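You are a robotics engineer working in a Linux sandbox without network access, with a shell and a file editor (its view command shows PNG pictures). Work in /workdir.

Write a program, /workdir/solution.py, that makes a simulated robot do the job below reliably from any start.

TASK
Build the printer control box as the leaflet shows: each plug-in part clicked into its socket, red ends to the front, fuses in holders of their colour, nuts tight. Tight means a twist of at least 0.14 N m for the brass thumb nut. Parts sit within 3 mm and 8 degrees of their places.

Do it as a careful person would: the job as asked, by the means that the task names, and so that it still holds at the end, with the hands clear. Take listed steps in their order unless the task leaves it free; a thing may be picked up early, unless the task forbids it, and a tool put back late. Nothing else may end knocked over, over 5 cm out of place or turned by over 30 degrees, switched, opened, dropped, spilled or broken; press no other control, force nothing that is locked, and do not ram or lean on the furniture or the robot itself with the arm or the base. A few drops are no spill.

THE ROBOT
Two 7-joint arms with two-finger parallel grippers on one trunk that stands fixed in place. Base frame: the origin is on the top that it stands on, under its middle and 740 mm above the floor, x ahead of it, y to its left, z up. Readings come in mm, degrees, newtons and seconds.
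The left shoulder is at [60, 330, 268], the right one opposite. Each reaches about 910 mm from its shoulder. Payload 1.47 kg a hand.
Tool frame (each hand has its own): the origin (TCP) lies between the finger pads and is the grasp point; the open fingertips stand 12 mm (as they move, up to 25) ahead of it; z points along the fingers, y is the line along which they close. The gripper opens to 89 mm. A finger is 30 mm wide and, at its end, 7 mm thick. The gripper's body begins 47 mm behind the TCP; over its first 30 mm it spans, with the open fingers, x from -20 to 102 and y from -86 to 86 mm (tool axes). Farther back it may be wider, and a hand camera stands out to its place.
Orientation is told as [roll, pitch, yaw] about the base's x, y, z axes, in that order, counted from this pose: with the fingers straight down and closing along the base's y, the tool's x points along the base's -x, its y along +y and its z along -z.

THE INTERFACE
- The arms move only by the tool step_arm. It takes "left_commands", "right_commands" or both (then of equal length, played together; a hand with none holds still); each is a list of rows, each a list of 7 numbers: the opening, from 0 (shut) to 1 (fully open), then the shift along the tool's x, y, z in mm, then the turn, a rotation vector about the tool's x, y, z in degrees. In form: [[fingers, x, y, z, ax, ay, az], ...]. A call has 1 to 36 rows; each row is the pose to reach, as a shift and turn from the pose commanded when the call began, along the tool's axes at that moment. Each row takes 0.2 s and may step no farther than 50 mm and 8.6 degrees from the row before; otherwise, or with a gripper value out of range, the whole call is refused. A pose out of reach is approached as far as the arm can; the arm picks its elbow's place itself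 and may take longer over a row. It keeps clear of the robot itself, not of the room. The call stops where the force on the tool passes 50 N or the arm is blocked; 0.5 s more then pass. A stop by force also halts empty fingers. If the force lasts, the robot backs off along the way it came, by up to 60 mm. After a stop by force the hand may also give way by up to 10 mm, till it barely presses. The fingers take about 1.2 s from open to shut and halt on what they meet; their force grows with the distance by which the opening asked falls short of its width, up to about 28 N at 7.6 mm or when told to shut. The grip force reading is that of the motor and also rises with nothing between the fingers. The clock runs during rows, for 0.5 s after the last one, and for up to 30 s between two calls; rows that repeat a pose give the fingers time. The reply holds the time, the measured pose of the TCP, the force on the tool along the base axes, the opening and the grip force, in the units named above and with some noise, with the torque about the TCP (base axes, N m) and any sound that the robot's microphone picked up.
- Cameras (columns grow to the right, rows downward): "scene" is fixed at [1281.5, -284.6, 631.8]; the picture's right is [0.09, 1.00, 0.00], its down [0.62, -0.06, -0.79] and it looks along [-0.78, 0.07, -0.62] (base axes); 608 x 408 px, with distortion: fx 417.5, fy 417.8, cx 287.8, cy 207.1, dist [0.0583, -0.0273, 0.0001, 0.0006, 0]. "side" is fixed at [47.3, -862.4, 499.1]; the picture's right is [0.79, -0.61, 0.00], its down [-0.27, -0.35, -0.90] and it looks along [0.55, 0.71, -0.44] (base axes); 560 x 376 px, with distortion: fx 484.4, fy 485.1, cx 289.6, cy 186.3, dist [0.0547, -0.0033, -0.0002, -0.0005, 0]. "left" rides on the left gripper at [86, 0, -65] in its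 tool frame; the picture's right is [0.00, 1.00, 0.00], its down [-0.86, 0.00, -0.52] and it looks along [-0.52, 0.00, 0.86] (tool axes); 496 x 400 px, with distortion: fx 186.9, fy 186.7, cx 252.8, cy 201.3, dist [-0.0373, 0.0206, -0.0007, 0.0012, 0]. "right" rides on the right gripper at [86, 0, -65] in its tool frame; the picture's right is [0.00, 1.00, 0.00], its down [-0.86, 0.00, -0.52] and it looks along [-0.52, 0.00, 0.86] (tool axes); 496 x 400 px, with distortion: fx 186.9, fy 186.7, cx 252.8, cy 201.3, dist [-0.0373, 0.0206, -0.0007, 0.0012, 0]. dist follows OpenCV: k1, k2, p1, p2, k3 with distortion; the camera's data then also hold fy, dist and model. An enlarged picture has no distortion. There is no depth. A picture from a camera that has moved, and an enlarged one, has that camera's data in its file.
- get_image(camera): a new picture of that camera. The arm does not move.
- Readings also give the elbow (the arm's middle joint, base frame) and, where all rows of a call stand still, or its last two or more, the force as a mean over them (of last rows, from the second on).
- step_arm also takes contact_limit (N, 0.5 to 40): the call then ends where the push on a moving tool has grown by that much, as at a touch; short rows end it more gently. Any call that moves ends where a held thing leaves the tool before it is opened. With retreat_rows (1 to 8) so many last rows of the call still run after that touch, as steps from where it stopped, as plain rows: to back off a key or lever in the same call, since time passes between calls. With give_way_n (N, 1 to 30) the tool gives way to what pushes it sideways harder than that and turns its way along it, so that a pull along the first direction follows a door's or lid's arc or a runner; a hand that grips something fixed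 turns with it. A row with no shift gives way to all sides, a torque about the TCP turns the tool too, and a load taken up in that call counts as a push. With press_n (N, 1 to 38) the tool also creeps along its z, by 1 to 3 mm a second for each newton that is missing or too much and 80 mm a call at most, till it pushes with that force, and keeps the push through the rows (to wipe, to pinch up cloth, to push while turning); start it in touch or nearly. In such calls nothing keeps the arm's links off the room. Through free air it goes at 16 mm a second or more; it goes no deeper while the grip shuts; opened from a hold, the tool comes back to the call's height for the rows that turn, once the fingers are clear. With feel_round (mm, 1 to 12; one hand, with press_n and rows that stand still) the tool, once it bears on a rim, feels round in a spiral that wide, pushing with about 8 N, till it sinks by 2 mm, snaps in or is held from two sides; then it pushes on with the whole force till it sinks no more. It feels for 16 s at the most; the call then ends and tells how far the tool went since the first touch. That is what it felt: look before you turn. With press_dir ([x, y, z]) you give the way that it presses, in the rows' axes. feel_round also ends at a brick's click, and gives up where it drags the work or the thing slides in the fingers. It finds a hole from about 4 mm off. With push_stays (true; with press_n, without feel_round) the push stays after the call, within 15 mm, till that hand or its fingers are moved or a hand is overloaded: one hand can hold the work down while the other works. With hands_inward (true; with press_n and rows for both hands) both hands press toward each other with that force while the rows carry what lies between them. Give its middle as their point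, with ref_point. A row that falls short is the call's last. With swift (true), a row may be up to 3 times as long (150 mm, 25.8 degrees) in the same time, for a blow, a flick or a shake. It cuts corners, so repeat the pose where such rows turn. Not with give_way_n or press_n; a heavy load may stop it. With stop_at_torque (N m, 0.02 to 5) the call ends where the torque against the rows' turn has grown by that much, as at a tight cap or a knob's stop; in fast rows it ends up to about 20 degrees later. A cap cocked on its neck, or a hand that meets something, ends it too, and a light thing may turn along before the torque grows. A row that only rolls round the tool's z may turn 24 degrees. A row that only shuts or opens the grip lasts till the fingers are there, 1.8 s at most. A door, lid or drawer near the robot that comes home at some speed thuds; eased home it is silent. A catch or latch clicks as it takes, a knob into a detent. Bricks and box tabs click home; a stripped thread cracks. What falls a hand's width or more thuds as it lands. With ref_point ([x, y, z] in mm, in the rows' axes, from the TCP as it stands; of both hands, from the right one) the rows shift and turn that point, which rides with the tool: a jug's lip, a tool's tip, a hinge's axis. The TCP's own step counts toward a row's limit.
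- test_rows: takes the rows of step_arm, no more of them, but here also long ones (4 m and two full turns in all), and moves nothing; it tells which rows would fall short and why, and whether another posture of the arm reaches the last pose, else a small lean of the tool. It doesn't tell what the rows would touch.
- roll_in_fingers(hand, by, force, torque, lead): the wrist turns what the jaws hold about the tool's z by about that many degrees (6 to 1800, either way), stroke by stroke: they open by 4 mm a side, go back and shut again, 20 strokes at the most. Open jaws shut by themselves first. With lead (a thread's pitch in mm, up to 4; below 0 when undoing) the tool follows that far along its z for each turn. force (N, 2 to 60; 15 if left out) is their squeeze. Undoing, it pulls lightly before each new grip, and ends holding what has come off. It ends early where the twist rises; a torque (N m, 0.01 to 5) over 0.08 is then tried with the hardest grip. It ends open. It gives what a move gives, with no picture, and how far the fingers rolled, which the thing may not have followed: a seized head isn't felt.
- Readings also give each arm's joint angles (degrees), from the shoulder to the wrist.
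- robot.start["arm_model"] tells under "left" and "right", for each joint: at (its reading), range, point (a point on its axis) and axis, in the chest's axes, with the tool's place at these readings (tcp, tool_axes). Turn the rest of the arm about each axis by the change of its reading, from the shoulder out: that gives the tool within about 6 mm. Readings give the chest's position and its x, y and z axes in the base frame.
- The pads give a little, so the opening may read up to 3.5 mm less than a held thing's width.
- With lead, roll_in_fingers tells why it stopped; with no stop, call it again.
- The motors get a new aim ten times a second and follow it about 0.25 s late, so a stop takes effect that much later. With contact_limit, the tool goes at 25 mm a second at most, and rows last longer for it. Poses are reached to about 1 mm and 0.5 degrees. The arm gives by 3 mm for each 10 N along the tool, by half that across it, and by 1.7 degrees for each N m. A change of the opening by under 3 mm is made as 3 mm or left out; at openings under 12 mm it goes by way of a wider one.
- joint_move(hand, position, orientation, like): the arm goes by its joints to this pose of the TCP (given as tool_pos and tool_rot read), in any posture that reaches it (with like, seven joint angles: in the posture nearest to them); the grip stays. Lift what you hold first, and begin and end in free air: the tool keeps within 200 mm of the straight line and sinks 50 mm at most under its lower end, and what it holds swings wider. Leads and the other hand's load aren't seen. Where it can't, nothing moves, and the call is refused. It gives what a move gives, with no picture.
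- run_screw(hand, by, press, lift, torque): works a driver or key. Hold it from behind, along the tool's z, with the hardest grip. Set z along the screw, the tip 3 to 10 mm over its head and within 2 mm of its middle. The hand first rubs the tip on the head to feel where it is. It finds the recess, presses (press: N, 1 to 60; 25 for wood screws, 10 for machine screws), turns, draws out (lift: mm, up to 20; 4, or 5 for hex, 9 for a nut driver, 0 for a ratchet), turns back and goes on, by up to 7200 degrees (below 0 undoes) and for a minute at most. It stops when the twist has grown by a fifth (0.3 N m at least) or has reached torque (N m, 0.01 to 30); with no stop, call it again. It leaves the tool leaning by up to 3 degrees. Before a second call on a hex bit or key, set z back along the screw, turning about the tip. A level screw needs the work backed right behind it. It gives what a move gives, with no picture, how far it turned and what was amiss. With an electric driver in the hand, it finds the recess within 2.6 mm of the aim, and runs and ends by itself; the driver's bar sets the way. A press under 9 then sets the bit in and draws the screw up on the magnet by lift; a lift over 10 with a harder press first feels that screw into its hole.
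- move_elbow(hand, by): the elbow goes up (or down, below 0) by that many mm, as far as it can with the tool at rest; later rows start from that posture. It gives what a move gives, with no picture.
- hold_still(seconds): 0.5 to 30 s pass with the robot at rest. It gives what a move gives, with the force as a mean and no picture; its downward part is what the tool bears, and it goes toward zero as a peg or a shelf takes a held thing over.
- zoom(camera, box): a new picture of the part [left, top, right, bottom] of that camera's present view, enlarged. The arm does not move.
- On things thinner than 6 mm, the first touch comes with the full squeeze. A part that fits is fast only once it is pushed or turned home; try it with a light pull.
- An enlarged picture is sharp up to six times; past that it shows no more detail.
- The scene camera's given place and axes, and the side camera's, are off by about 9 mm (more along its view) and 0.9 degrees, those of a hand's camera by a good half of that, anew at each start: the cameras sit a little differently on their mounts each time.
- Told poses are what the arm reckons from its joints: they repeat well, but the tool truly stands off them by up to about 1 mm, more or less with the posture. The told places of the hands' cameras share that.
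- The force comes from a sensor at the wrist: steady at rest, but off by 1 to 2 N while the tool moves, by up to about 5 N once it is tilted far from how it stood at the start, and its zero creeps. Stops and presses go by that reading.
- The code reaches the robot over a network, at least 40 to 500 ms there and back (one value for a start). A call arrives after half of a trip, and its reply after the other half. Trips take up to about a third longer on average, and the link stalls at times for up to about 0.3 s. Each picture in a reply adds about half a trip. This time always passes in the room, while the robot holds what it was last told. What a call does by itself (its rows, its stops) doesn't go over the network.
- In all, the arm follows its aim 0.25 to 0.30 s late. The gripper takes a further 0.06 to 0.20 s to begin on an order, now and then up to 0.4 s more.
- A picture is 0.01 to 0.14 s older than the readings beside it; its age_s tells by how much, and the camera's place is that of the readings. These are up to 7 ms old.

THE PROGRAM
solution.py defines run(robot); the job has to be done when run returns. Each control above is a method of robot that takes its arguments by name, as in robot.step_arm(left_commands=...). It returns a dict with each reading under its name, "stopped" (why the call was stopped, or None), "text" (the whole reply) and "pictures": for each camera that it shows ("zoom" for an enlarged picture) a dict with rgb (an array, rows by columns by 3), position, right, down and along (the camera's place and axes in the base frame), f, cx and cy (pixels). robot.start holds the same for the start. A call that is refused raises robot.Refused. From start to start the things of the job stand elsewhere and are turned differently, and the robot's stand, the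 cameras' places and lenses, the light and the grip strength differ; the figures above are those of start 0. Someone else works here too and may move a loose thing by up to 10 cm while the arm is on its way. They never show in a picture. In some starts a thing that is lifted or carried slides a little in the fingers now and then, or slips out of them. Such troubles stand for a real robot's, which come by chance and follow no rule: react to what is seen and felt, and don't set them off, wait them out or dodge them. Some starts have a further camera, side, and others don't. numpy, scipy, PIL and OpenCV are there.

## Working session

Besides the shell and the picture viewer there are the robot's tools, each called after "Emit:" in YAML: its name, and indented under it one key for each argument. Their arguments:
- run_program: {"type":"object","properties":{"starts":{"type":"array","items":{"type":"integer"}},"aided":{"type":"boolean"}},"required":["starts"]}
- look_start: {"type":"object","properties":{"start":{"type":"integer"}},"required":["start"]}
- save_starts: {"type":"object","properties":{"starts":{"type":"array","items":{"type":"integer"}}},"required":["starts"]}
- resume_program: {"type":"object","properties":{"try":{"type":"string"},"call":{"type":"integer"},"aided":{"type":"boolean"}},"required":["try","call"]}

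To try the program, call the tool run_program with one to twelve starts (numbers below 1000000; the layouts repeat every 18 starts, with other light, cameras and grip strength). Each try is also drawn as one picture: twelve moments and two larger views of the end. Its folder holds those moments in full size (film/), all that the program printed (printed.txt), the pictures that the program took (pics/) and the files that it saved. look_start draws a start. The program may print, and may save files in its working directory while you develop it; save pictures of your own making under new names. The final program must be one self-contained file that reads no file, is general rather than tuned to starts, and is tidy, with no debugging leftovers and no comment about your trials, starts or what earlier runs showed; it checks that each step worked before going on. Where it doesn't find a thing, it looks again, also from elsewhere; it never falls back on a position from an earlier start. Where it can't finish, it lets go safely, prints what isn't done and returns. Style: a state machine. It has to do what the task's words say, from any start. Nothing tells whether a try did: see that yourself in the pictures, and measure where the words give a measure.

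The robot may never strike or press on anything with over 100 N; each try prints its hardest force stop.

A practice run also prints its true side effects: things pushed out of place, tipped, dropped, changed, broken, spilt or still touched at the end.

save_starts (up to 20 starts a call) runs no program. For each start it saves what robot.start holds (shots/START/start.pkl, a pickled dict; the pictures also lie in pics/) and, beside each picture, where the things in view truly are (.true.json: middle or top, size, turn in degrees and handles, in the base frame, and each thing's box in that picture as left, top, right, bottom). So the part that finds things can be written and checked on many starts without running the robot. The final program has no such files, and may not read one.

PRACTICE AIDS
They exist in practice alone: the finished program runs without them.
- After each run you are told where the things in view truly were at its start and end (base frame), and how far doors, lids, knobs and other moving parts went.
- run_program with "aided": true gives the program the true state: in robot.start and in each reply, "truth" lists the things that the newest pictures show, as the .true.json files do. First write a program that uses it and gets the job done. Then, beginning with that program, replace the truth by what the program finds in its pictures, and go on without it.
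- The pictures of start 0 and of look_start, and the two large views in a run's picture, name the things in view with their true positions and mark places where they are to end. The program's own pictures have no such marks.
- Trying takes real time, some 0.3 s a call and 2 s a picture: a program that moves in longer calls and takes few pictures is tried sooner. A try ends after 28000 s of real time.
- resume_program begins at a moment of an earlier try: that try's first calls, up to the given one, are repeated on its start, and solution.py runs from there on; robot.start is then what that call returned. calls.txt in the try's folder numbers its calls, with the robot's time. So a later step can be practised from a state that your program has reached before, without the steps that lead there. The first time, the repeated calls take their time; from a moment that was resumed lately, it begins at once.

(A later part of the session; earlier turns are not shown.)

```bash
cd /workdir && wc -l src/*.py && cat src/p_job.py
```

```text
   104 src/a_base.py
    91 src/b_kin.py
   148 src/c_shapes.py
   123 src/d_models.py
   157 src/e_vision.py
    95 src/f_colour.py
    97 src/g_boxes.py
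    89 src/g_kinds.py
   154 src/h_search.py
   196 src/j_arm.py
    69 src/k_find.py
   231 src/l_bench.py
    91 src/m_eyes.py
   253 src/n_plan.py
   155 src/o_hands.py
   207 src/p_job.py
  2260 total
# ----------------------------------------------------------------------------
# The job, as a state machine: each state does one step and returns the next
# ----------------------------------------------------------------------------
SURVEYS = ((250, 0), (175, 25), (215, -30), (160, -10))  # heights and spins of the hand
PATIENCE = 12  # setbacks that one place may have


class Job:
    def __init__(self, robot):
        self.robot = robot
        self.arms = [Arm(robot, side) for side in ("left", "right")]
        self.arm = self.bench = self.eyes = self.hands = None
        self.place = self.thing = self.move = None
        self.setbacks = Counter()  # by place and by part
        self.surveys = itertools.cycle(SURVEYS)
        self.area = SEARCH_AREA  # where to search next
        self.bearings = []  # from which parts have been looked at
        self.doubted = None  # where the hand's camera last missed a part from above

    def run(self):
        state = self.find_box
        while state:
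            try:
                state = state()
            except Setback as setback:
                print(f"{self.place.name if self.place else 'setting up'}: {setback}")
                self.setbacks.update({self.place, self.thing})
                state = partial(self.recover, setback) if self.setbacks[self.place] < PATIENCE else self.finish

    def find_box(self):
        """Finds the box, gives the work to the arm in front of it and calibrates that hand's camera on it."""
        pictures, tries = self.robot.start["pictures"], self.setbacks[None]
        if tries:
            pictures = {name: self.robot.get_image(camera=name)["pictures"][name] for name in pictures}
        kit = guess_kit([View(picture) for picture in pictures.values()])
        shoulders = [arm.kinematics.shoulder for arm in self.arms]
        self.arm, idle = sorted(self.arms, key=lambda arm: apply(inverse(kit), arm.kinematics.shoulder)[1])
        idle.fold_away()
        kit, correction, score = calibrate(Eyes(self.arm, Bench(kit, shoulders)).box_views(25 * (tries % 3)), kit)
        if score < 0.35:
            raise Setback("the box does not show clearly")
        self.arm.correction, self.bench = correction, Bench(kit, shoulders)
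        self.eyes, self.hands = Eyes(self.arm, self.bench), Hands(self.arm, self.bench)
        return self.search

    def search(self):
        """Looks over the table for the parts that are unaccounted for, each time from elsewhere."""
        views = self.eyes.survey_views(self.area, *next(self.surveys))
        self.area = SEARCH_AREA
        self.bench.ground = self.bench.ground or Ground(self.bench.kit, views)
        self.bench.discover(views)
        if not self.place and len(self.bench.things) < sum(kind.count for kind in KINDS.values()) and self.setbacks[None] < 2:
            raise Setback("not all parts are in view")
        return self.choose

    def choose(self):
        """Takes up the leaflet's next place, and a part for it."""
        self.place, self.thing = next((place for place in self.bench.places if not place.part), None), None
        if not self.place:
            return self.finish
        loose = [thing for thing in self.bench.loose() if thing.kind is self.place.kind]
        if not loose:
            raise Lost("no such part is in view")
        self.thing = min(loose, key=lambda thing: (distance(thing.pose, self.place.pose) > 25, self.setbacks[thing] // 2, -thing.score))
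        return self.inspect

    def inspect(self):
        """Looks closely at how the part lies."""
        thing, views = self.thing, []
        for leeway in (10, 20):
            views += self.eyes.close_views(thing, self.bearings)
            self.bench.screen(views, [thing])
            floors = self.bench.floors(thing.kind, thing.middle, leeway)
            found, thing.score = search_pose(thing.kind, views, self.bench.ground, thing.middle, leeway, floors)
            if thing.score > FOUND + 0.2:
                break
        if thing.score < FOUND:
            self.bench.mistaken.append(thing)
            raise Lost("the part is not where it was seen")
        thing.pose = found
        return self.plan

    def plan(self):
        """Works out the part's next move; a neighbour that is in the way is moved first."""
        thing = self.thing
        self.move = next_move(self.arm.kinematics, self.bench, thing, self.place)
        if self.move:
            return self.reach
        gaps = {other: other.boxes.clearance(thing.boxes, enough=60.0)[0] for other in self.bench.loose() if other is not thing}
        neighbours = [other for other in gaps if gaps[other] < 60 and self.setbacks[other] < self.setbacks[thing]]
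        if not neighbours:
            raise Setback("no grasp reaches the part")
        self.thing = min(neighbours, key=gaps.get)
        self.setbacks.update({self.place, self.thing})
        return self.inspect

    def reach(self):
        """Brings the open fingers over the part and makes sure that it is still there."""
        thing, move, tool = self.thing, self.move, self.move.start @ self.move.grasp
        as_gripped = inverse(thing.pose) @ move.start
        self.arm.set_opening(move.opening)
        self.arm.travel(shifted(tool, HOVER * way_out(tool)), self.bench.obstacles(), move.postures[0])
        confirmed = self.doubted is not None and np.linalg.norm(self.doubted - thing.middle) < 3
        if not self.hands.refind(thing) and not confirmed:
            self.doubted = thing.middle
            raise Setback("the part is not seen under the hand")
        thing.pose = thing.pose @ as_gripped
        return self.grip

    def grip(self):
        self.hands.grip(self.thing, self.move)
        self.arm.clicked = False
        if self.move.place is self.place and self.place.has(self.thing, self.place.joint.inside):
            return self.seat
        self.hands.lift()
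        return self.insert if self.move.place else self.set_down

    def set_down(self):
        self.hands.carry(self.move, 25)
        if self.arm.approach(self.move.target @ self.hands.grasp, EZ, (3, -6), 2.5) > 12:
            raise Setback("the part met something above the board")
        self.hands.let_go()
        self.hands.rise()
        return self.inspect if self.thing.kind is self.place.kind else self.choose

    def put_back(self):
        self.hands.rise(20)
        self.move = Planner(self.arm.kinematics, self.bench, self.thing).put_back(self.move, self.arm.joints)
        return self.set_down()

    def insert(self):
        place = self.move.place
        self.hands.carry(self.move, place.joint.mouth + 12)
        for _ in range(3):
            if self.hands.insert(place):
                return self.seat
            self.arm.press(1)
            self.arm.shift(14 * EZ, stride=3)
            self.hands.study_hold()
        raise Setback("the part does not find its way in")

    def seat(self):
        """Presses the held part onto its seat, or screws it down, and lets go."""
        place, fit = self.move.place, self.move.place.joint.fit
        self.hands.push((10, 20) if fit in ("snap", "snug") else (5,))
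        if fit == "thread":
            self.hands.tighten(place.seat_for(self.thing))
        self.hands.let_go()
        self.hands.rise()
        if place is not self.place:
            return self.inspect
        return self.push_home if fit in ("snap", "snug") and not self.arm.clicked else self.verify

    def push_home(self):
        self.hands.push_home(self.thing, (22, 30, 38) if self.place.joint.fit == "snap" else (22, 32))
        return self.verify

    def verify(self):
        """A part counts as fitted once it is seen on its seat, or was heard to click in there."""
        thing, place = self.thing, self.place
        clicked = place.joint.fit == "snap" and self.arm.clicked
        self.arm.set_opening(max(self.arm.opening, 44))
        thing.pose = seat = place.seat_for(thing)
        seen = self.hands.refind(thing, (0.7, 0.7, 3), (3, 3, 3)) and place.has(thing, 1.8)
        if not clicked and not seen:
            raise Setback("the part is not seen on its seat")
        if not clicked and place.joint.fit == "snap" and self.setbacks[place] < 2:
            raise Setback("the part did not click")
        place.part, thing.pose = thing, seat
        return self.choose

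    def recover(self, setback):
        """Puts down what the hand holds, or searches for what has gone astray."""
        if not self.hands:
            return self.find_box
        if self.hands.held and self.hands.holds():
            return self.put_back
        trail = [self.thing.middle] if self.thing and isinstance(setback, Lost) else []
        if self.hands.held:
            trail = [self.move.start[:3, 3], self.arm.tool[:3, 3]]
            self.hands.let_go()
        if self.arm.bulk().at(self.arm.tool).clearance(self.bench.obstacles())[0] < 12:
            self.hands.rise()
        if trail:
            self.bench.things.remove(self.thing)
            self.thing, trail = None, apply(self.bench.to_kit, trail)[:, :2]
            self.area = np.clip([trail.min(0) - 135, trail.max(0) + 135], *SEARCH_AREA)
        return self.choose if self.thing else self.search

    def finish(self):
        """Lets go, takes the hand clear and tells what is not done."""
        if self.hands:
            with suppress(Setback):
                if self.hands.held and self.hands.holds():
                    self.put_back()
            with suppress(Setback):
                if self.hands.held:
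                    self.arm.shift(-200 * EZ, stride=4, contact_limit=3)
                    self.hands.let_go()
                self.hands.rise()
                self.arm.line(self.arm.raised(self.arm.aim, self.bench.kit[2, 3] + 220))
        undone = [place.name for place in (self.bench.places if self.bench else leaflet_places(None)) if not place.part]
        print(f"Not done: {', '.join(undone)}." if undone else "The control box is built.")


def run(robot):
    Job(robot).run()
```

```bash
cd /workdir && cat src/o_hands.py
```

```text
# ----------------------------------------------------------------------------
# Handling: taking a part, setting it down, fitting it and pushing it home
# ----------------------------------------------------------------------------
WORLD = np.eye(4)
WIGGLE = np.array([min(k / 12, 1, (22 - k) / 3) * turn(EZ, 45 * k) @ EX for k in range(1, 23)])  # a spiral out and back in
SLIDES = lattice((0,), (0,), (-1.5, -3, -5, -8))
TILTS = (0, -8, 8, -18, 18)
THREAD_LEAD = 0.8
NUT_TORQUE = 0.22  # N m; tight is 0.14


class Hands:
    def __init__(self, arm, bench):
        self.arm, self.bench = arm, bench
        self.held = None  # the part between the fingers
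        self.grasp = None  # the tool in its frame
        self.width = 0.0

    def rise(self, by=HOVER):
        self.arm.shift(by * way_out(self.arm.aim), stride=10)

    def refind(self, thing, shifts=(3, 3, 0.3), turns=(1, 1, 3)):
        """Moves a part to where one more picture shows it; whether it does."""
        view = self.arm.look(thing.corners, 10)
        self.bench.screen([view], [thing])
        found, edges = fit_edges(thing.kind.shape, thing.pose, [view], (8,) + REACHES, doubts(thing.pose, WORLD, shifts, turns), thing.pose)
        thing.score = edges + 0.5 * Clues(view, self.bench.ground, thing.kind, thing.middle, 0).colour_score(found)
        if edges < 0.22 or thing.score < FOUND - 0.1:
            return False
        thing.pose = found
        return True

    def refind_host(self, place):
        host = place.carrier
        view = self.arm.look(host.corners, 4)
        others = [thing.boxes.grown(0.5) for thing in self.bench.things if thing is not host]
        view.screens = Boxes.join([view.hand.grown(1), *others] + [self.bench.box.boxes] * (host is not self.bench.box))
        prior = doubts(host.pose, WORLD, (2, 2, 0.4), (0.1, 0.1, 1))
        starts = [shifted(host.pose, 1.2 * way) for way in (0 * EX, EX, -EX, EY, -EY)]
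        found, host.score = best_fit(fit_edges(host.kind.shape, T, [view], REACHES, prior, host.pose) for T in starts)
        if host.score > 0.3:
            host.pose = found

    def grip(self, thing, move):
        arm, tool = self.arm, thing.pose @ move.grasp
        out = way_out(tool)
        top = np.max((thing.corners - apply(tool, fingertip(move.opening) * EZ)) @ out) + PAD_HALF_WIDTH * abs(tool[2, 0])
        short = arm.approach(tool, out, (np.clip(top + 2, 7, HOVER - 4), 3, 0))
        if short > 3:
            raise Setback(f"the fingers met something {short:.0f} mm above their grasp")
        if arm.stopped:
            arm.shift(0.7 * out)
        arm.set_opening(0)
        self.held, self.width = thing, move.width
        self.grasp = move.grasp @ pose(apply(inverse(tool), arm.tool[:3, 3]) * (1, 0, 1))
        if not (self.holds_squarely() if move.place else self.holds()):
            self.let_go()
            raise Setback("the fingers did not shut on the part as planned")

    def holds(self):
        return self.arm.width > 2

    def holds_squarely(self):
        return -3.5 < self.arm.width - self.width < 1.8

    def study_hold(self):
        """Measures how the part sits in the fingers; it may have slid down or tilted."""
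        arm, thing = self.arm, self.held
        thing.pose = arm.tool @ inverse(self.grasp)
        if not self.holds():
            raise Lost("the part has slipped out of the fingers")
        view = arm.look(thing.corners, 7)
        expected, pads = view.tool @ inverse(self.grasp), view.tool @ pose((0, 0, fingertip(arm.width) - 4))

        def fit(T, sag, handicap):
            found, score = fit_edges(thing.kind.shape, T, [view], (8, 6) + REACHES, doubts(T, view.tool, (2, 2, sag), (0.3, 8, 0.3)), T)
            return found, score - handicap

        fits = [fit(shifted(pads @ pose(axes=turn(EY, tilt)) @ inverse(pads) @ expected, slide), 3, 0.08) for slide in SLIDES for tilt in TILTS]
        thing.pose, thing.score = best_fit(fits + [fit(expected, 0.3, 0)])
        if thing.score > 0.2:
            self.grasp = inverse(thing.pose) @ view.tool
        arm.load = thing.kind.boxes.at(inverse(self.grasp))

    def lift(self):
        self.arm.shift(6 * way_out(self.arm.aim), stride=3)
        self.rise()
        self.study_hold()

    def carry(self, move, height):
        self.arm.travel(shifted(move.target @ self.grasp, height * EZ), self.bench.obstacles([self.held]), move.postures[1])
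        self.study_hold()

    def let_go(self):
        """Opens the fingers as far as there is room, up to 5 mm a side."""
        arm, others = self.arm, self.bench.standing([self.held])
        self.held.pose = arm.tool @ inverse(self.grasp)
        gaps = [gap for gap in (5, 4, 3) if hand_boxes(arm.width + 2 * gap).at(arm.tool).clearance(others)[0] > 1]
        self.held = arm.load = None
        if not arm.opening:
            arm.set_opening(opening_for(arm.width, max(gaps, default=RELEASE_GAP)))

    def insert(self, place):
        """Lowers the held part into a place; where it meets the rim, it is wiggled until it sinks in."""
        arm, joint = self.arm, place.joint
        if not self.holds_squarely() or self.held.score < 0.2:
            raise Setback("the part does not sit squarely in the fingers")
        self.refind_host(place)
        goal = place.seat_for(self.held) @ self.grasp
        rim = arm.approach(goal, EZ, (joint.mouth + 6, joint.mouth + 2, joint.mouth - 3, -4))
        for force, radius in ((3, 1.6), (9, 0), (4, 2.6), (14, 0), (19, 0)):
            height = arm.tool[2, 3] - goal[2, 3]
            if height < joint.inside or arm.clicked or not self.holds():
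                break
            if radius and height > rim - 1.5:
                arm.press(force, goal[:3, 3] + radius * WIGGLE)
            elif not radius and (force < 15 or height < rim - 1.5):
                arm.press(force if joint.fit in ("snap", "snug") else 5)
        if not self.holds():
            raise Lost("the part has slipped out of the fingers")
        return arm.clicked or arm.tool[2, 3] - goal[2, 3] < joint.inside

    def push(self, forces):
        """Pushes down harder and harder until a click is heard, and eases off."""
        for force in forces:
            if not self.arm.clicked:
                self.arm.press(force)
        self.arm.press(1)

    def push_home(self, thing, forces):
        """Pushes on the part's top with shut fingers."""
        arm, handle = self.arm, thing.kind.handles[0]
        top = apply(thing.pose, (*(handle.low + handle.high)[:2] / 2, handle.high[2]))
        tool = pose(top + fingertip(0) * EZ, swing(arm.aim[:3, 2], -EZ) @ arm.aim[:3, :3])
        arm.set_opening(0)
        if not -3.5 < arm.approach(tool, EZ, (12, 5, -4)) < 5:
            raise Setback("the fingertips did not meet the part's top where it should be")
        self.push(forces)
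        self.rise()

    def tighten(self, seat):
        """Rolls the nut down its stud until the twist says that it is tight."""
        arm, lowest = self.arm, (seat @ self.grasp)[2, 3]
        for _ in range(8):
            arm.call("roll_in_fingers", hand=arm.side, by=900, force=20, torque=NUT_TORQUE, lead=THREAD_LEAD)
            arm.aim, arm.opening, height = arm.tool, arm.width, arm.tool[2, 3] - lowest
            if not self.holds():
                raise Lost("the nut has come off its stud")
            if "rose to the torque asked for" in (arm.stopped or ""):
                return
            if height < -1:
                arm.shift(-height * EZ)
        raise Setback("the nut does not get tight")
```

```bash
cd /workdir && cat src/j_arm.py src/b_kin.py
```

```text
# ----------------------------------------------------------------------------
# Moving one arm
# ----------------------------------------------------------------------------
class Arm:
    """One arm with its hand and camera; poses are those of the TCP in the base frame."""

    def __init__(self, robot, side):
        self.robot, self.side = robot, side
        self.kinematics = Kinematics(robot.start, side)
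        self.readings = dict(robot.start)
        self.lens = {name: value for name, value in robot.start["pictures"][side].items() if name != "rgb"}
        self.picture_size = np.array(robot.start["pictures"][side]["rgb"].shape[1::-1])
        self.mount = inverse(self.tool) @ told_pose(self.lens)
        self.aim = self.tool
        self.opening = FULL_OPENING
        self.correction = np.eye(4)  # from the camera's told pose to its true one
        self.load = None  # boxes of what the hand holds, in the tool's frame
        self.idle_force = np.zeros(3)  # what the wrist read when it last touched nothing
        self.stopped = None
        self.clicked = False

    def reading(self, name):
        return np.array(self.readings[f"{self.side}_{name}"], float)

    @property
    def tool(self):
        return pose(self.reading("tool_pos"), Rotation.from_euler("xyz", self.reading("tool_rot"), degrees=True).as_matrix() @ DOWN)

    @property
    def joints(self):
        return self.reading("joint angles")

    @property
    def width(self):
        return float(self.reading("grip_width"))

    @property
    def force(self):
        return self.reading("contact_force")

    def call(self, control, **arguments):
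        try:
            reply = getattr(self.robot, control)(**arguments)
        except self.robot.Refused as refusal:
            raise Setback(f"{control} was refused: {refusal}") from refusal
        self.readings.update(reply)
        self.stopped = reply.get("stopped")
        self.clicked |= bool(re.search("heard:.*(snap|click)", reply["text"]))
        return reply

    def play(self, poses, **options):
        """Runs the poses as rows; whether they ran to their end."""
        for first in range(0, len(poses), 36):
            batch, back = poses[first:first + 36], inverse(self.aim)
            steps = [back @ T for T in batch]
            rows = [[float(v) for v in (self.opening / FULL_OPENING, *s[:3, 3], *turn_vector(s[:3, :3]))] for s in steps]
            self.call("step_arm", **{f"{self.side}_commands": rows}, **options)
            astray = distance(self.tool, batch[-1]) > 12 or angle_between(self.tool, batch[-1]) > 4
            self.aim = self.tool if self.stopped or astray or "press_n" in options else batch[-1]
            if self.stopped or astray:
                return False
        return True

    def line(self, *goals, stride=40.0, rest=0, **options):
        """Goes straight through the goals; whether it got there."""
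        poses = [self.aim]
        for goal in goals:
            start = poses[-1]
            count = int(max(distance(start, goal) / stride, angle_between(start, goal) / 8.0)) + 1
            poses += [between(start, goal, (k + 1) / count) for k in range(count)]
        return self.play(poses[1:] + poses[-1:] * rest, **options)

    def shift(self, offset, **options):
        return self.line(shifted(self.aim, offset), **options)

    def approach(self, goal, way, heights, touch=3.5):
        """Closes in on a goal, leg by leg, taking out what the joints' friction leaves; how far short of it the tool ends."""
        self.idle_force, bias = self.force, np.zeros(3)
        for height in heights:
            wanted = shifted(goal, height * way)
            if not self.line(shifted(wanted, bias), stride=np.clip(distance(wanted, self.aim) / 6, 1, 4), contact_limit=touch):
                break
            bias += 0.6 * (wanted[:3, 3] - self.tool[:3, 3])
        return (self.tool[:3, 3] - goal[:3, 3]) @ way

    def press(self, force, path=()):
        """Pushes down with a force, either sliding along a level path or giving way to all sides."""
        options = {"press_n": float(np.clip(force + self.idle_force[2], 1, 38)), "press_dir": (-self.aim[2, :3]).tolist()}
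        if len(path):
            self.play([pose((x, y, self.aim[2, 3]), self.aim[:3, :3]) for x, y, _ in path], **options)
        else:
            self.play([self.aim] * 6, give_way_n=1.5, **options)

    def set_opening(self, opening):
        opening = float(np.clip(opening, 0, FULL_OPENING))
        if abs(opening - self.opening) > 0.5:
            self.opening = opening
            self.play([self.aim])

    def swing_to(self, goal, joints, halvings=3):
        """Turns the joints evenly into a posture, in pieces along which the tool keeps near a straight line."""
        postures = np.linspace(self.joints, joints, 9)
        tools = self.kinematics.chain(postures)[2]
        bulge = tools[:, :3, 3] - np.linspace(tools[0, :3, 3], tools[-1, :3, 3], 9)
        if not halvings or (np.abs(bulge).max() < 100 and bulge[:, 2].min() > -35):
            rotation = Rotation.from_matrix(goal[:3, :3] @ DOWN).as_euler("xyz", degrees=True)
            try:
                self.call("joint_move", hand=self.side, position=goal[:3, 3].tolist(), orientation=rotation.tolist(), like=joints.tolist())
            except Setback:
                if not halvings:
                    if not self.line(goal, stride=20):
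                        raise
                    return
            else:
                self.aim = self.tool if self.stopped or distance(self.tool, goal) > 4 else goal
                if self.aim is not goal:
                    raise Setback(f"the arm did not get there: {self.stopped}")
                return
        self.swing_to(tools[4], postures[4], halvings - 1)
        self.swing_to(goal, joints, halvings - 1)

    def fold_away(self):
        """Raises the forearm, which leaves the upper arm where it stands."""
        postures = self.joints + np.arange(0, 100, 5.0)[:, None] * np.array([0, 0, 0, -1, 0, 1, 0])
        postures = np.clip(postures, self.kinematics.limits[:, 0] + 8, self.kinematics.limits[:, 1] - [8, 8, 8, 8, 8, 50, 8])
        postures[:, :3] = self.joints[:3]
        points, _, tools = self.kinematics.chain(postures)
        best = np.argmax(np.minimum(points[:, 4, 2] - points[:, 3, 2], 300))
        self.swing_to(tools[best], postures[best])

    def bulk(self):
        hand = hand_boxes(self.width)
        return hand if self.load is None else Boxes.join([hand, self.load])

    def raised(self, T, level):
        """T lifted to a level, and drawn toward the middle of the arm's reach."""
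        outward = (T[:3, 3] - self.kinematics.shoulder) * (1, 1, 0)
        drift = np.interp(np.linalg.norm(outward), (200, 300, 620, 800), (0.5, 0, 0, -0.6))
        return shifted(T, max(level - T[2, 3], 0) * (EZ + drift * unit(outward)))

    def sweep_is_clear(self, start, end, obstacles, margin):
        count = int(np.abs(end - start) @ [1, 1, 0.7, 0.7, 0.4, 0.4, 0.2] / 3) + 2
        points, _, tools = self.kinematics.chain(np.linspace(start, end, count))
        bulk = self.bulk()
        return all(bulk.at(tools[k]).clearance(obstacles, enough=margin + 1)[0] > margin for k in range(-1, count - 1)) and all(
            link_boxes(points[k]).clearance(obstacles, enough=1.0)[0] > -25 for k in range(2, count - 1, 3))

    def route(self, start, start_joints, goal, joints, obstacles, margin):
        """The lowest pair of poses over start and goal between which the arm swings freely."""
        low, high = sorted((start[2, 3], goal[2, 3]))
        for level in [low + rise for rise in (0, 30, 70) if low + rise < high] + [high + rise for rise in (0, 25, 50, 90, 150)]:
            ends = [self.raised(T, level) for T in (start, goal)]
            postures, reached = self.kinematics.solve(ends, np.array([start_joints, joints]), margin=1.0)
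            if reached.all() and self.sweep_is_clear(*postures, obstacles, margin):
                return (*ends, postures[1], goal)
        return None

    def travel(self, goal, obstacles, like):
        """Rises as far as needed, swings over into a posture like the given one and comes down on the goal."""
        postures, reached = self.kinematics.solve([goal, goal], [like, self.kinematics.elbow_up(goal[None])[0]], 20, 4.0)
        if not reached.any():
            raise Setback("the pose is out of reach")
        joints = postures[np.argmax(reached)]
        halfway = np.array([0, 0, 0, 115, 0, 65, 0]) + (self.joints + joints) / 2 * [1, 0, 0, 0, 0, 0, 1]
        via = self.kinematics.chain(halfway)[2][0]
        stops = [(self.aim, self.joints), (via, halfway), (goal, joints)]
        for margin, path in ((10, stops[::2]), (10, stops), (2, stops[::2]), (2, stops), (-8, stops)):
            legs = [self.route(*a, *b, obstacles, margin) for a, b in zip(path, path[1:])]
            if all(legs):
                break
        else:
            raise Setback("there is no clear way")
        for over_start, over_end, posture, end in legs:
            if distance(over_start, self.aim) > 1 and not self.line(over_start):
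                raise Setback(f"the arm could not rise: {self.stopped}")
            self.swing_to(over_end, posture)
            if distance(over_end, end) > 1 and not self.line(end):
                raise Setback(f"the arm could not come down: {self.stopped}")

    def look(self, points, border=4.0):
        """An enlarged picture of the hand's camera that takes in the points."""
        lens, size = self.lens, self.picture_size
        local = apply(inverse(self.tool @ self.mount @ self.correction), points)
        depth = np.maximum(local[:, 2:], 20)
        flat = np.clip(local[:, :2] / depth, -1.4, 1.4)
        squared = np.minimum(np.sum(flat**2, 1, keepdims=True), 2.0)
        k1, k2 = lens.get("dist", (0, 0))[:2]
        pixels = (lens["cx"], lens["cy"]) + lens["f"] * flat * (1 + k1 * squared + k2 * squared**2)
        low, high = (pixels - lens["f"] * border / depth).min(0), (pixels + lens["f"] * border / depth).max(0)
        half = size / 2 * np.clip(np.max((high - low) / size), 1 / 6, 1)
        middle = np.clip((low + high) / 2, half, size - half)
        box = [int(round(v)) for v in (*(middle - half), *(middle + half))]
        picture = self.call("zoom", camera=self.side, box=box)["pictures"]["zoom"]
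        return View(picture, self.correction, told_pose(picture) @ inverse(self.mount), self.width)


# ----------------------------------------------------------------------------
# Arm kinematics
# ----------------------------------------------------------------------------
EASY_ANGLES = np.array([(-100, -25, -25, 45, -80, 15, -125), (100, 70, 25, 145, 80, 125, 125)])


class Kinematics:
    """Forward and inverse kinematics of one arm, for many postures at once."""

    def __init__(self, start, side):
        model = start["arm_model"][side]
        self.limits = np.array(model["range"], float)
        self.points, self.axes = np.zeros((7, 3)), np.zeros((7, 3))
        back = pose(start["chest position"], np.array(start["chest axes"]).T)
        for i, (point, axis, at) in enumerate(zip(model["point"], model["axis"], model["at"])):
            axis = unit(np.array(axis))
            self.points[i], self.axes[i] = apply(back, point), back[:3, :3] @ axis
            undo = turn(axis, -at)
            back = back @ pose(point - undo @ point, undo)
        self.tool_at_zero = back @ pose(model["tcp"], np.array(model["tool_axes"]).T)
        self.shoulder = self.points[0]
        self.cross = np.array([np.cross(np.eye(3), axis) for axis in self.axes])
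        self.cross2 = self.cross @ self.cross
        self.shunned = []  # postures in which something has lately gone wrong

    def chain(self, joints):
        """Joint points, joint axes and tool poses for rows of joint angles."""
        angles = np.radians(np.atleast_2d(joints))[:, :, None, None]
        turns = np.eye(3) + np.sin(angles) * self.cross + (1 - np.cos(angles)) * self.cross2
        count = len(turns)
        points, axes = np.empty((count, 7, 3)), np.empty((count, 7, 3))
        R, at = np.broadcast_to(np.eye(3), (count, 3, 3)), self.points[0]
        for i in range(7):
            at = at + R @ (self.points[i] - self.points[max(i - 1, 0)])
            points[:, i], axes[:, i] = at, R @ self.axes[i]
            R = R @ turns[:, i]
        tools = np.tile(np.eye(4), (count, 1, 1))
        tools[:, :3, :3] = R @ self.tool_at_zero[:3, :3]
        tools[:, :3, 3] = at + R @ (self.tool_at_zero[:3, 3] - self.points[6])
        return points, axes, tools

    def elbow_up(self, goals):
        """First guesses: upper arm and forearm in an upright plane with the elbow on top; the wrist does the rest."""
        upper, fore = np.linalg.norm(self.points[[3, 4]] - self.points[[1, 3]], axis=1)
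        wrists = goals[:, :3, 3] - (self.tool_at_zero[2, 3] - self.points[4, 2]) * goals[:, :3, 2] - self.shoulder
        zero, senses = self.tool_at_zero[:3, :3], np.sign(self.axes.sum(1))
        for _ in range(3):
            joints, span = np.zeros((len(goals), 7)), np.clip(np.linalg.norm(wrists, axis=1), 150, 630)
            rise = np.arctan2(wrists[:, 2], np.hypot(*wrists.T[:2])) + np.arccos((upper**2 + span**2 - fore**2) / (2 * upper * span))
            joints[:, 0] = heading(wrists.T)
            joints[:, 1] = 79.8 - np.degrees(rise)
            joints[:, 3] = 202.9 - np.degrees(np.arccos((upper**2 + fore**2 - span**2) / (2 * upper * fore)))
            rest = zero @ self.chain(joints * senses)[2][:, :3, :3].transpose(0, 2, 1) @ goals[:, :3, :3] @ zero.T
            bend = np.where(np.abs(heading(rest[:, :, 2].T)) < 125, 1, -1)
            joints[:, 4] = heading(bend * rest[:, :, 2].T)
            joints[:, 5] = bend * np.degrees(np.arccos(np.clip(rest[:, 2, 2], -1, 1)))
            joints[:, 6] = -heading(-bend * rest[:, 2].T)
            points, _, tools = self.chain(joints * senses)
            wrists = goals[:, :3, 3] - tools[:, :3, 3] + points[:, 4] - self.shoulder
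        return joints * senses

    def solve(self, goals, seeds=None, rounds=9, margin=6.0):
        """Joint angles for each goal, and whether they reach it."""
        goals = np.asarray(goals).reshape(-1, 4, 4)
        low, high = self.limits[:, 0] + margin, self.limits[:, 1] - margin
        joints = np.clip(self.elbow_up(goals) if seeds is None else np.broadcast_to(seeds, (len(goals), 7)), low, high)
        for k in range(rounds + 1):
            points, axes, tools = self.chain(joints)
            slip = Rotation.from_matrix(goals[:, :3, :3] @ tools[:, :3, :3].transpose(0, 2, 1)).as_rotvec()
            error = np.hstack([(goals[:, :3, 3] - tools[:, :3, 3]) / 300, slip])
            size = np.linalg.norm(error, axis=1)
            if k == rounds or size.max() < 2e-4:
                break
            J = np.concatenate([np.cross(axes, tools[:, None, :3, 3] - points) / 300, axes], 2)
            J *= ((joints > low) & (joints < high))[:, :, None]
            gram = J.transpose(0, 2, 1) @ J + (1e-4 + 0.03 * size)[:, None, None] * np.eye(6)
            step = np.degrees(J @ np.linalg.solve(gram, error[:, :, None]))[:, :, 0]
            joints = np.clip(joints + step * np.minimum(1, 25 / (np.abs(step).max(1, keepdims=True) + 1e-9)), low, high)
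        return joints, size < 2e-3

    def take_up(self, goals, margin):
        """A posture for each goal, and its strain: how folded, stretched or twisted it is; without end where it is out of reach."""
        joints, reached = self.solve(goals, margin=margin)
        beyond = np.maximum(np.maximum(EASY_ANGLES[0] - joints, joints - EASY_ANGLES[1]), 0)
        cramped = np.maximum(23 - np.abs(joints[:, 4:, None] - self.limits[4:]).min(2), 0)
        strains = np.sum((beyond / (15, 15, 25, 14, 50, 60, 35)) ** 2, axis=1) + np.sum((cramped / (5, 5, 9)) ** 2, axis=1)
        for posture in self.shunned:
            strains += 6 * (np.abs(joints - posture).max(1) < 25)
        return joints, np.where(reached, strains, np.inf)
```

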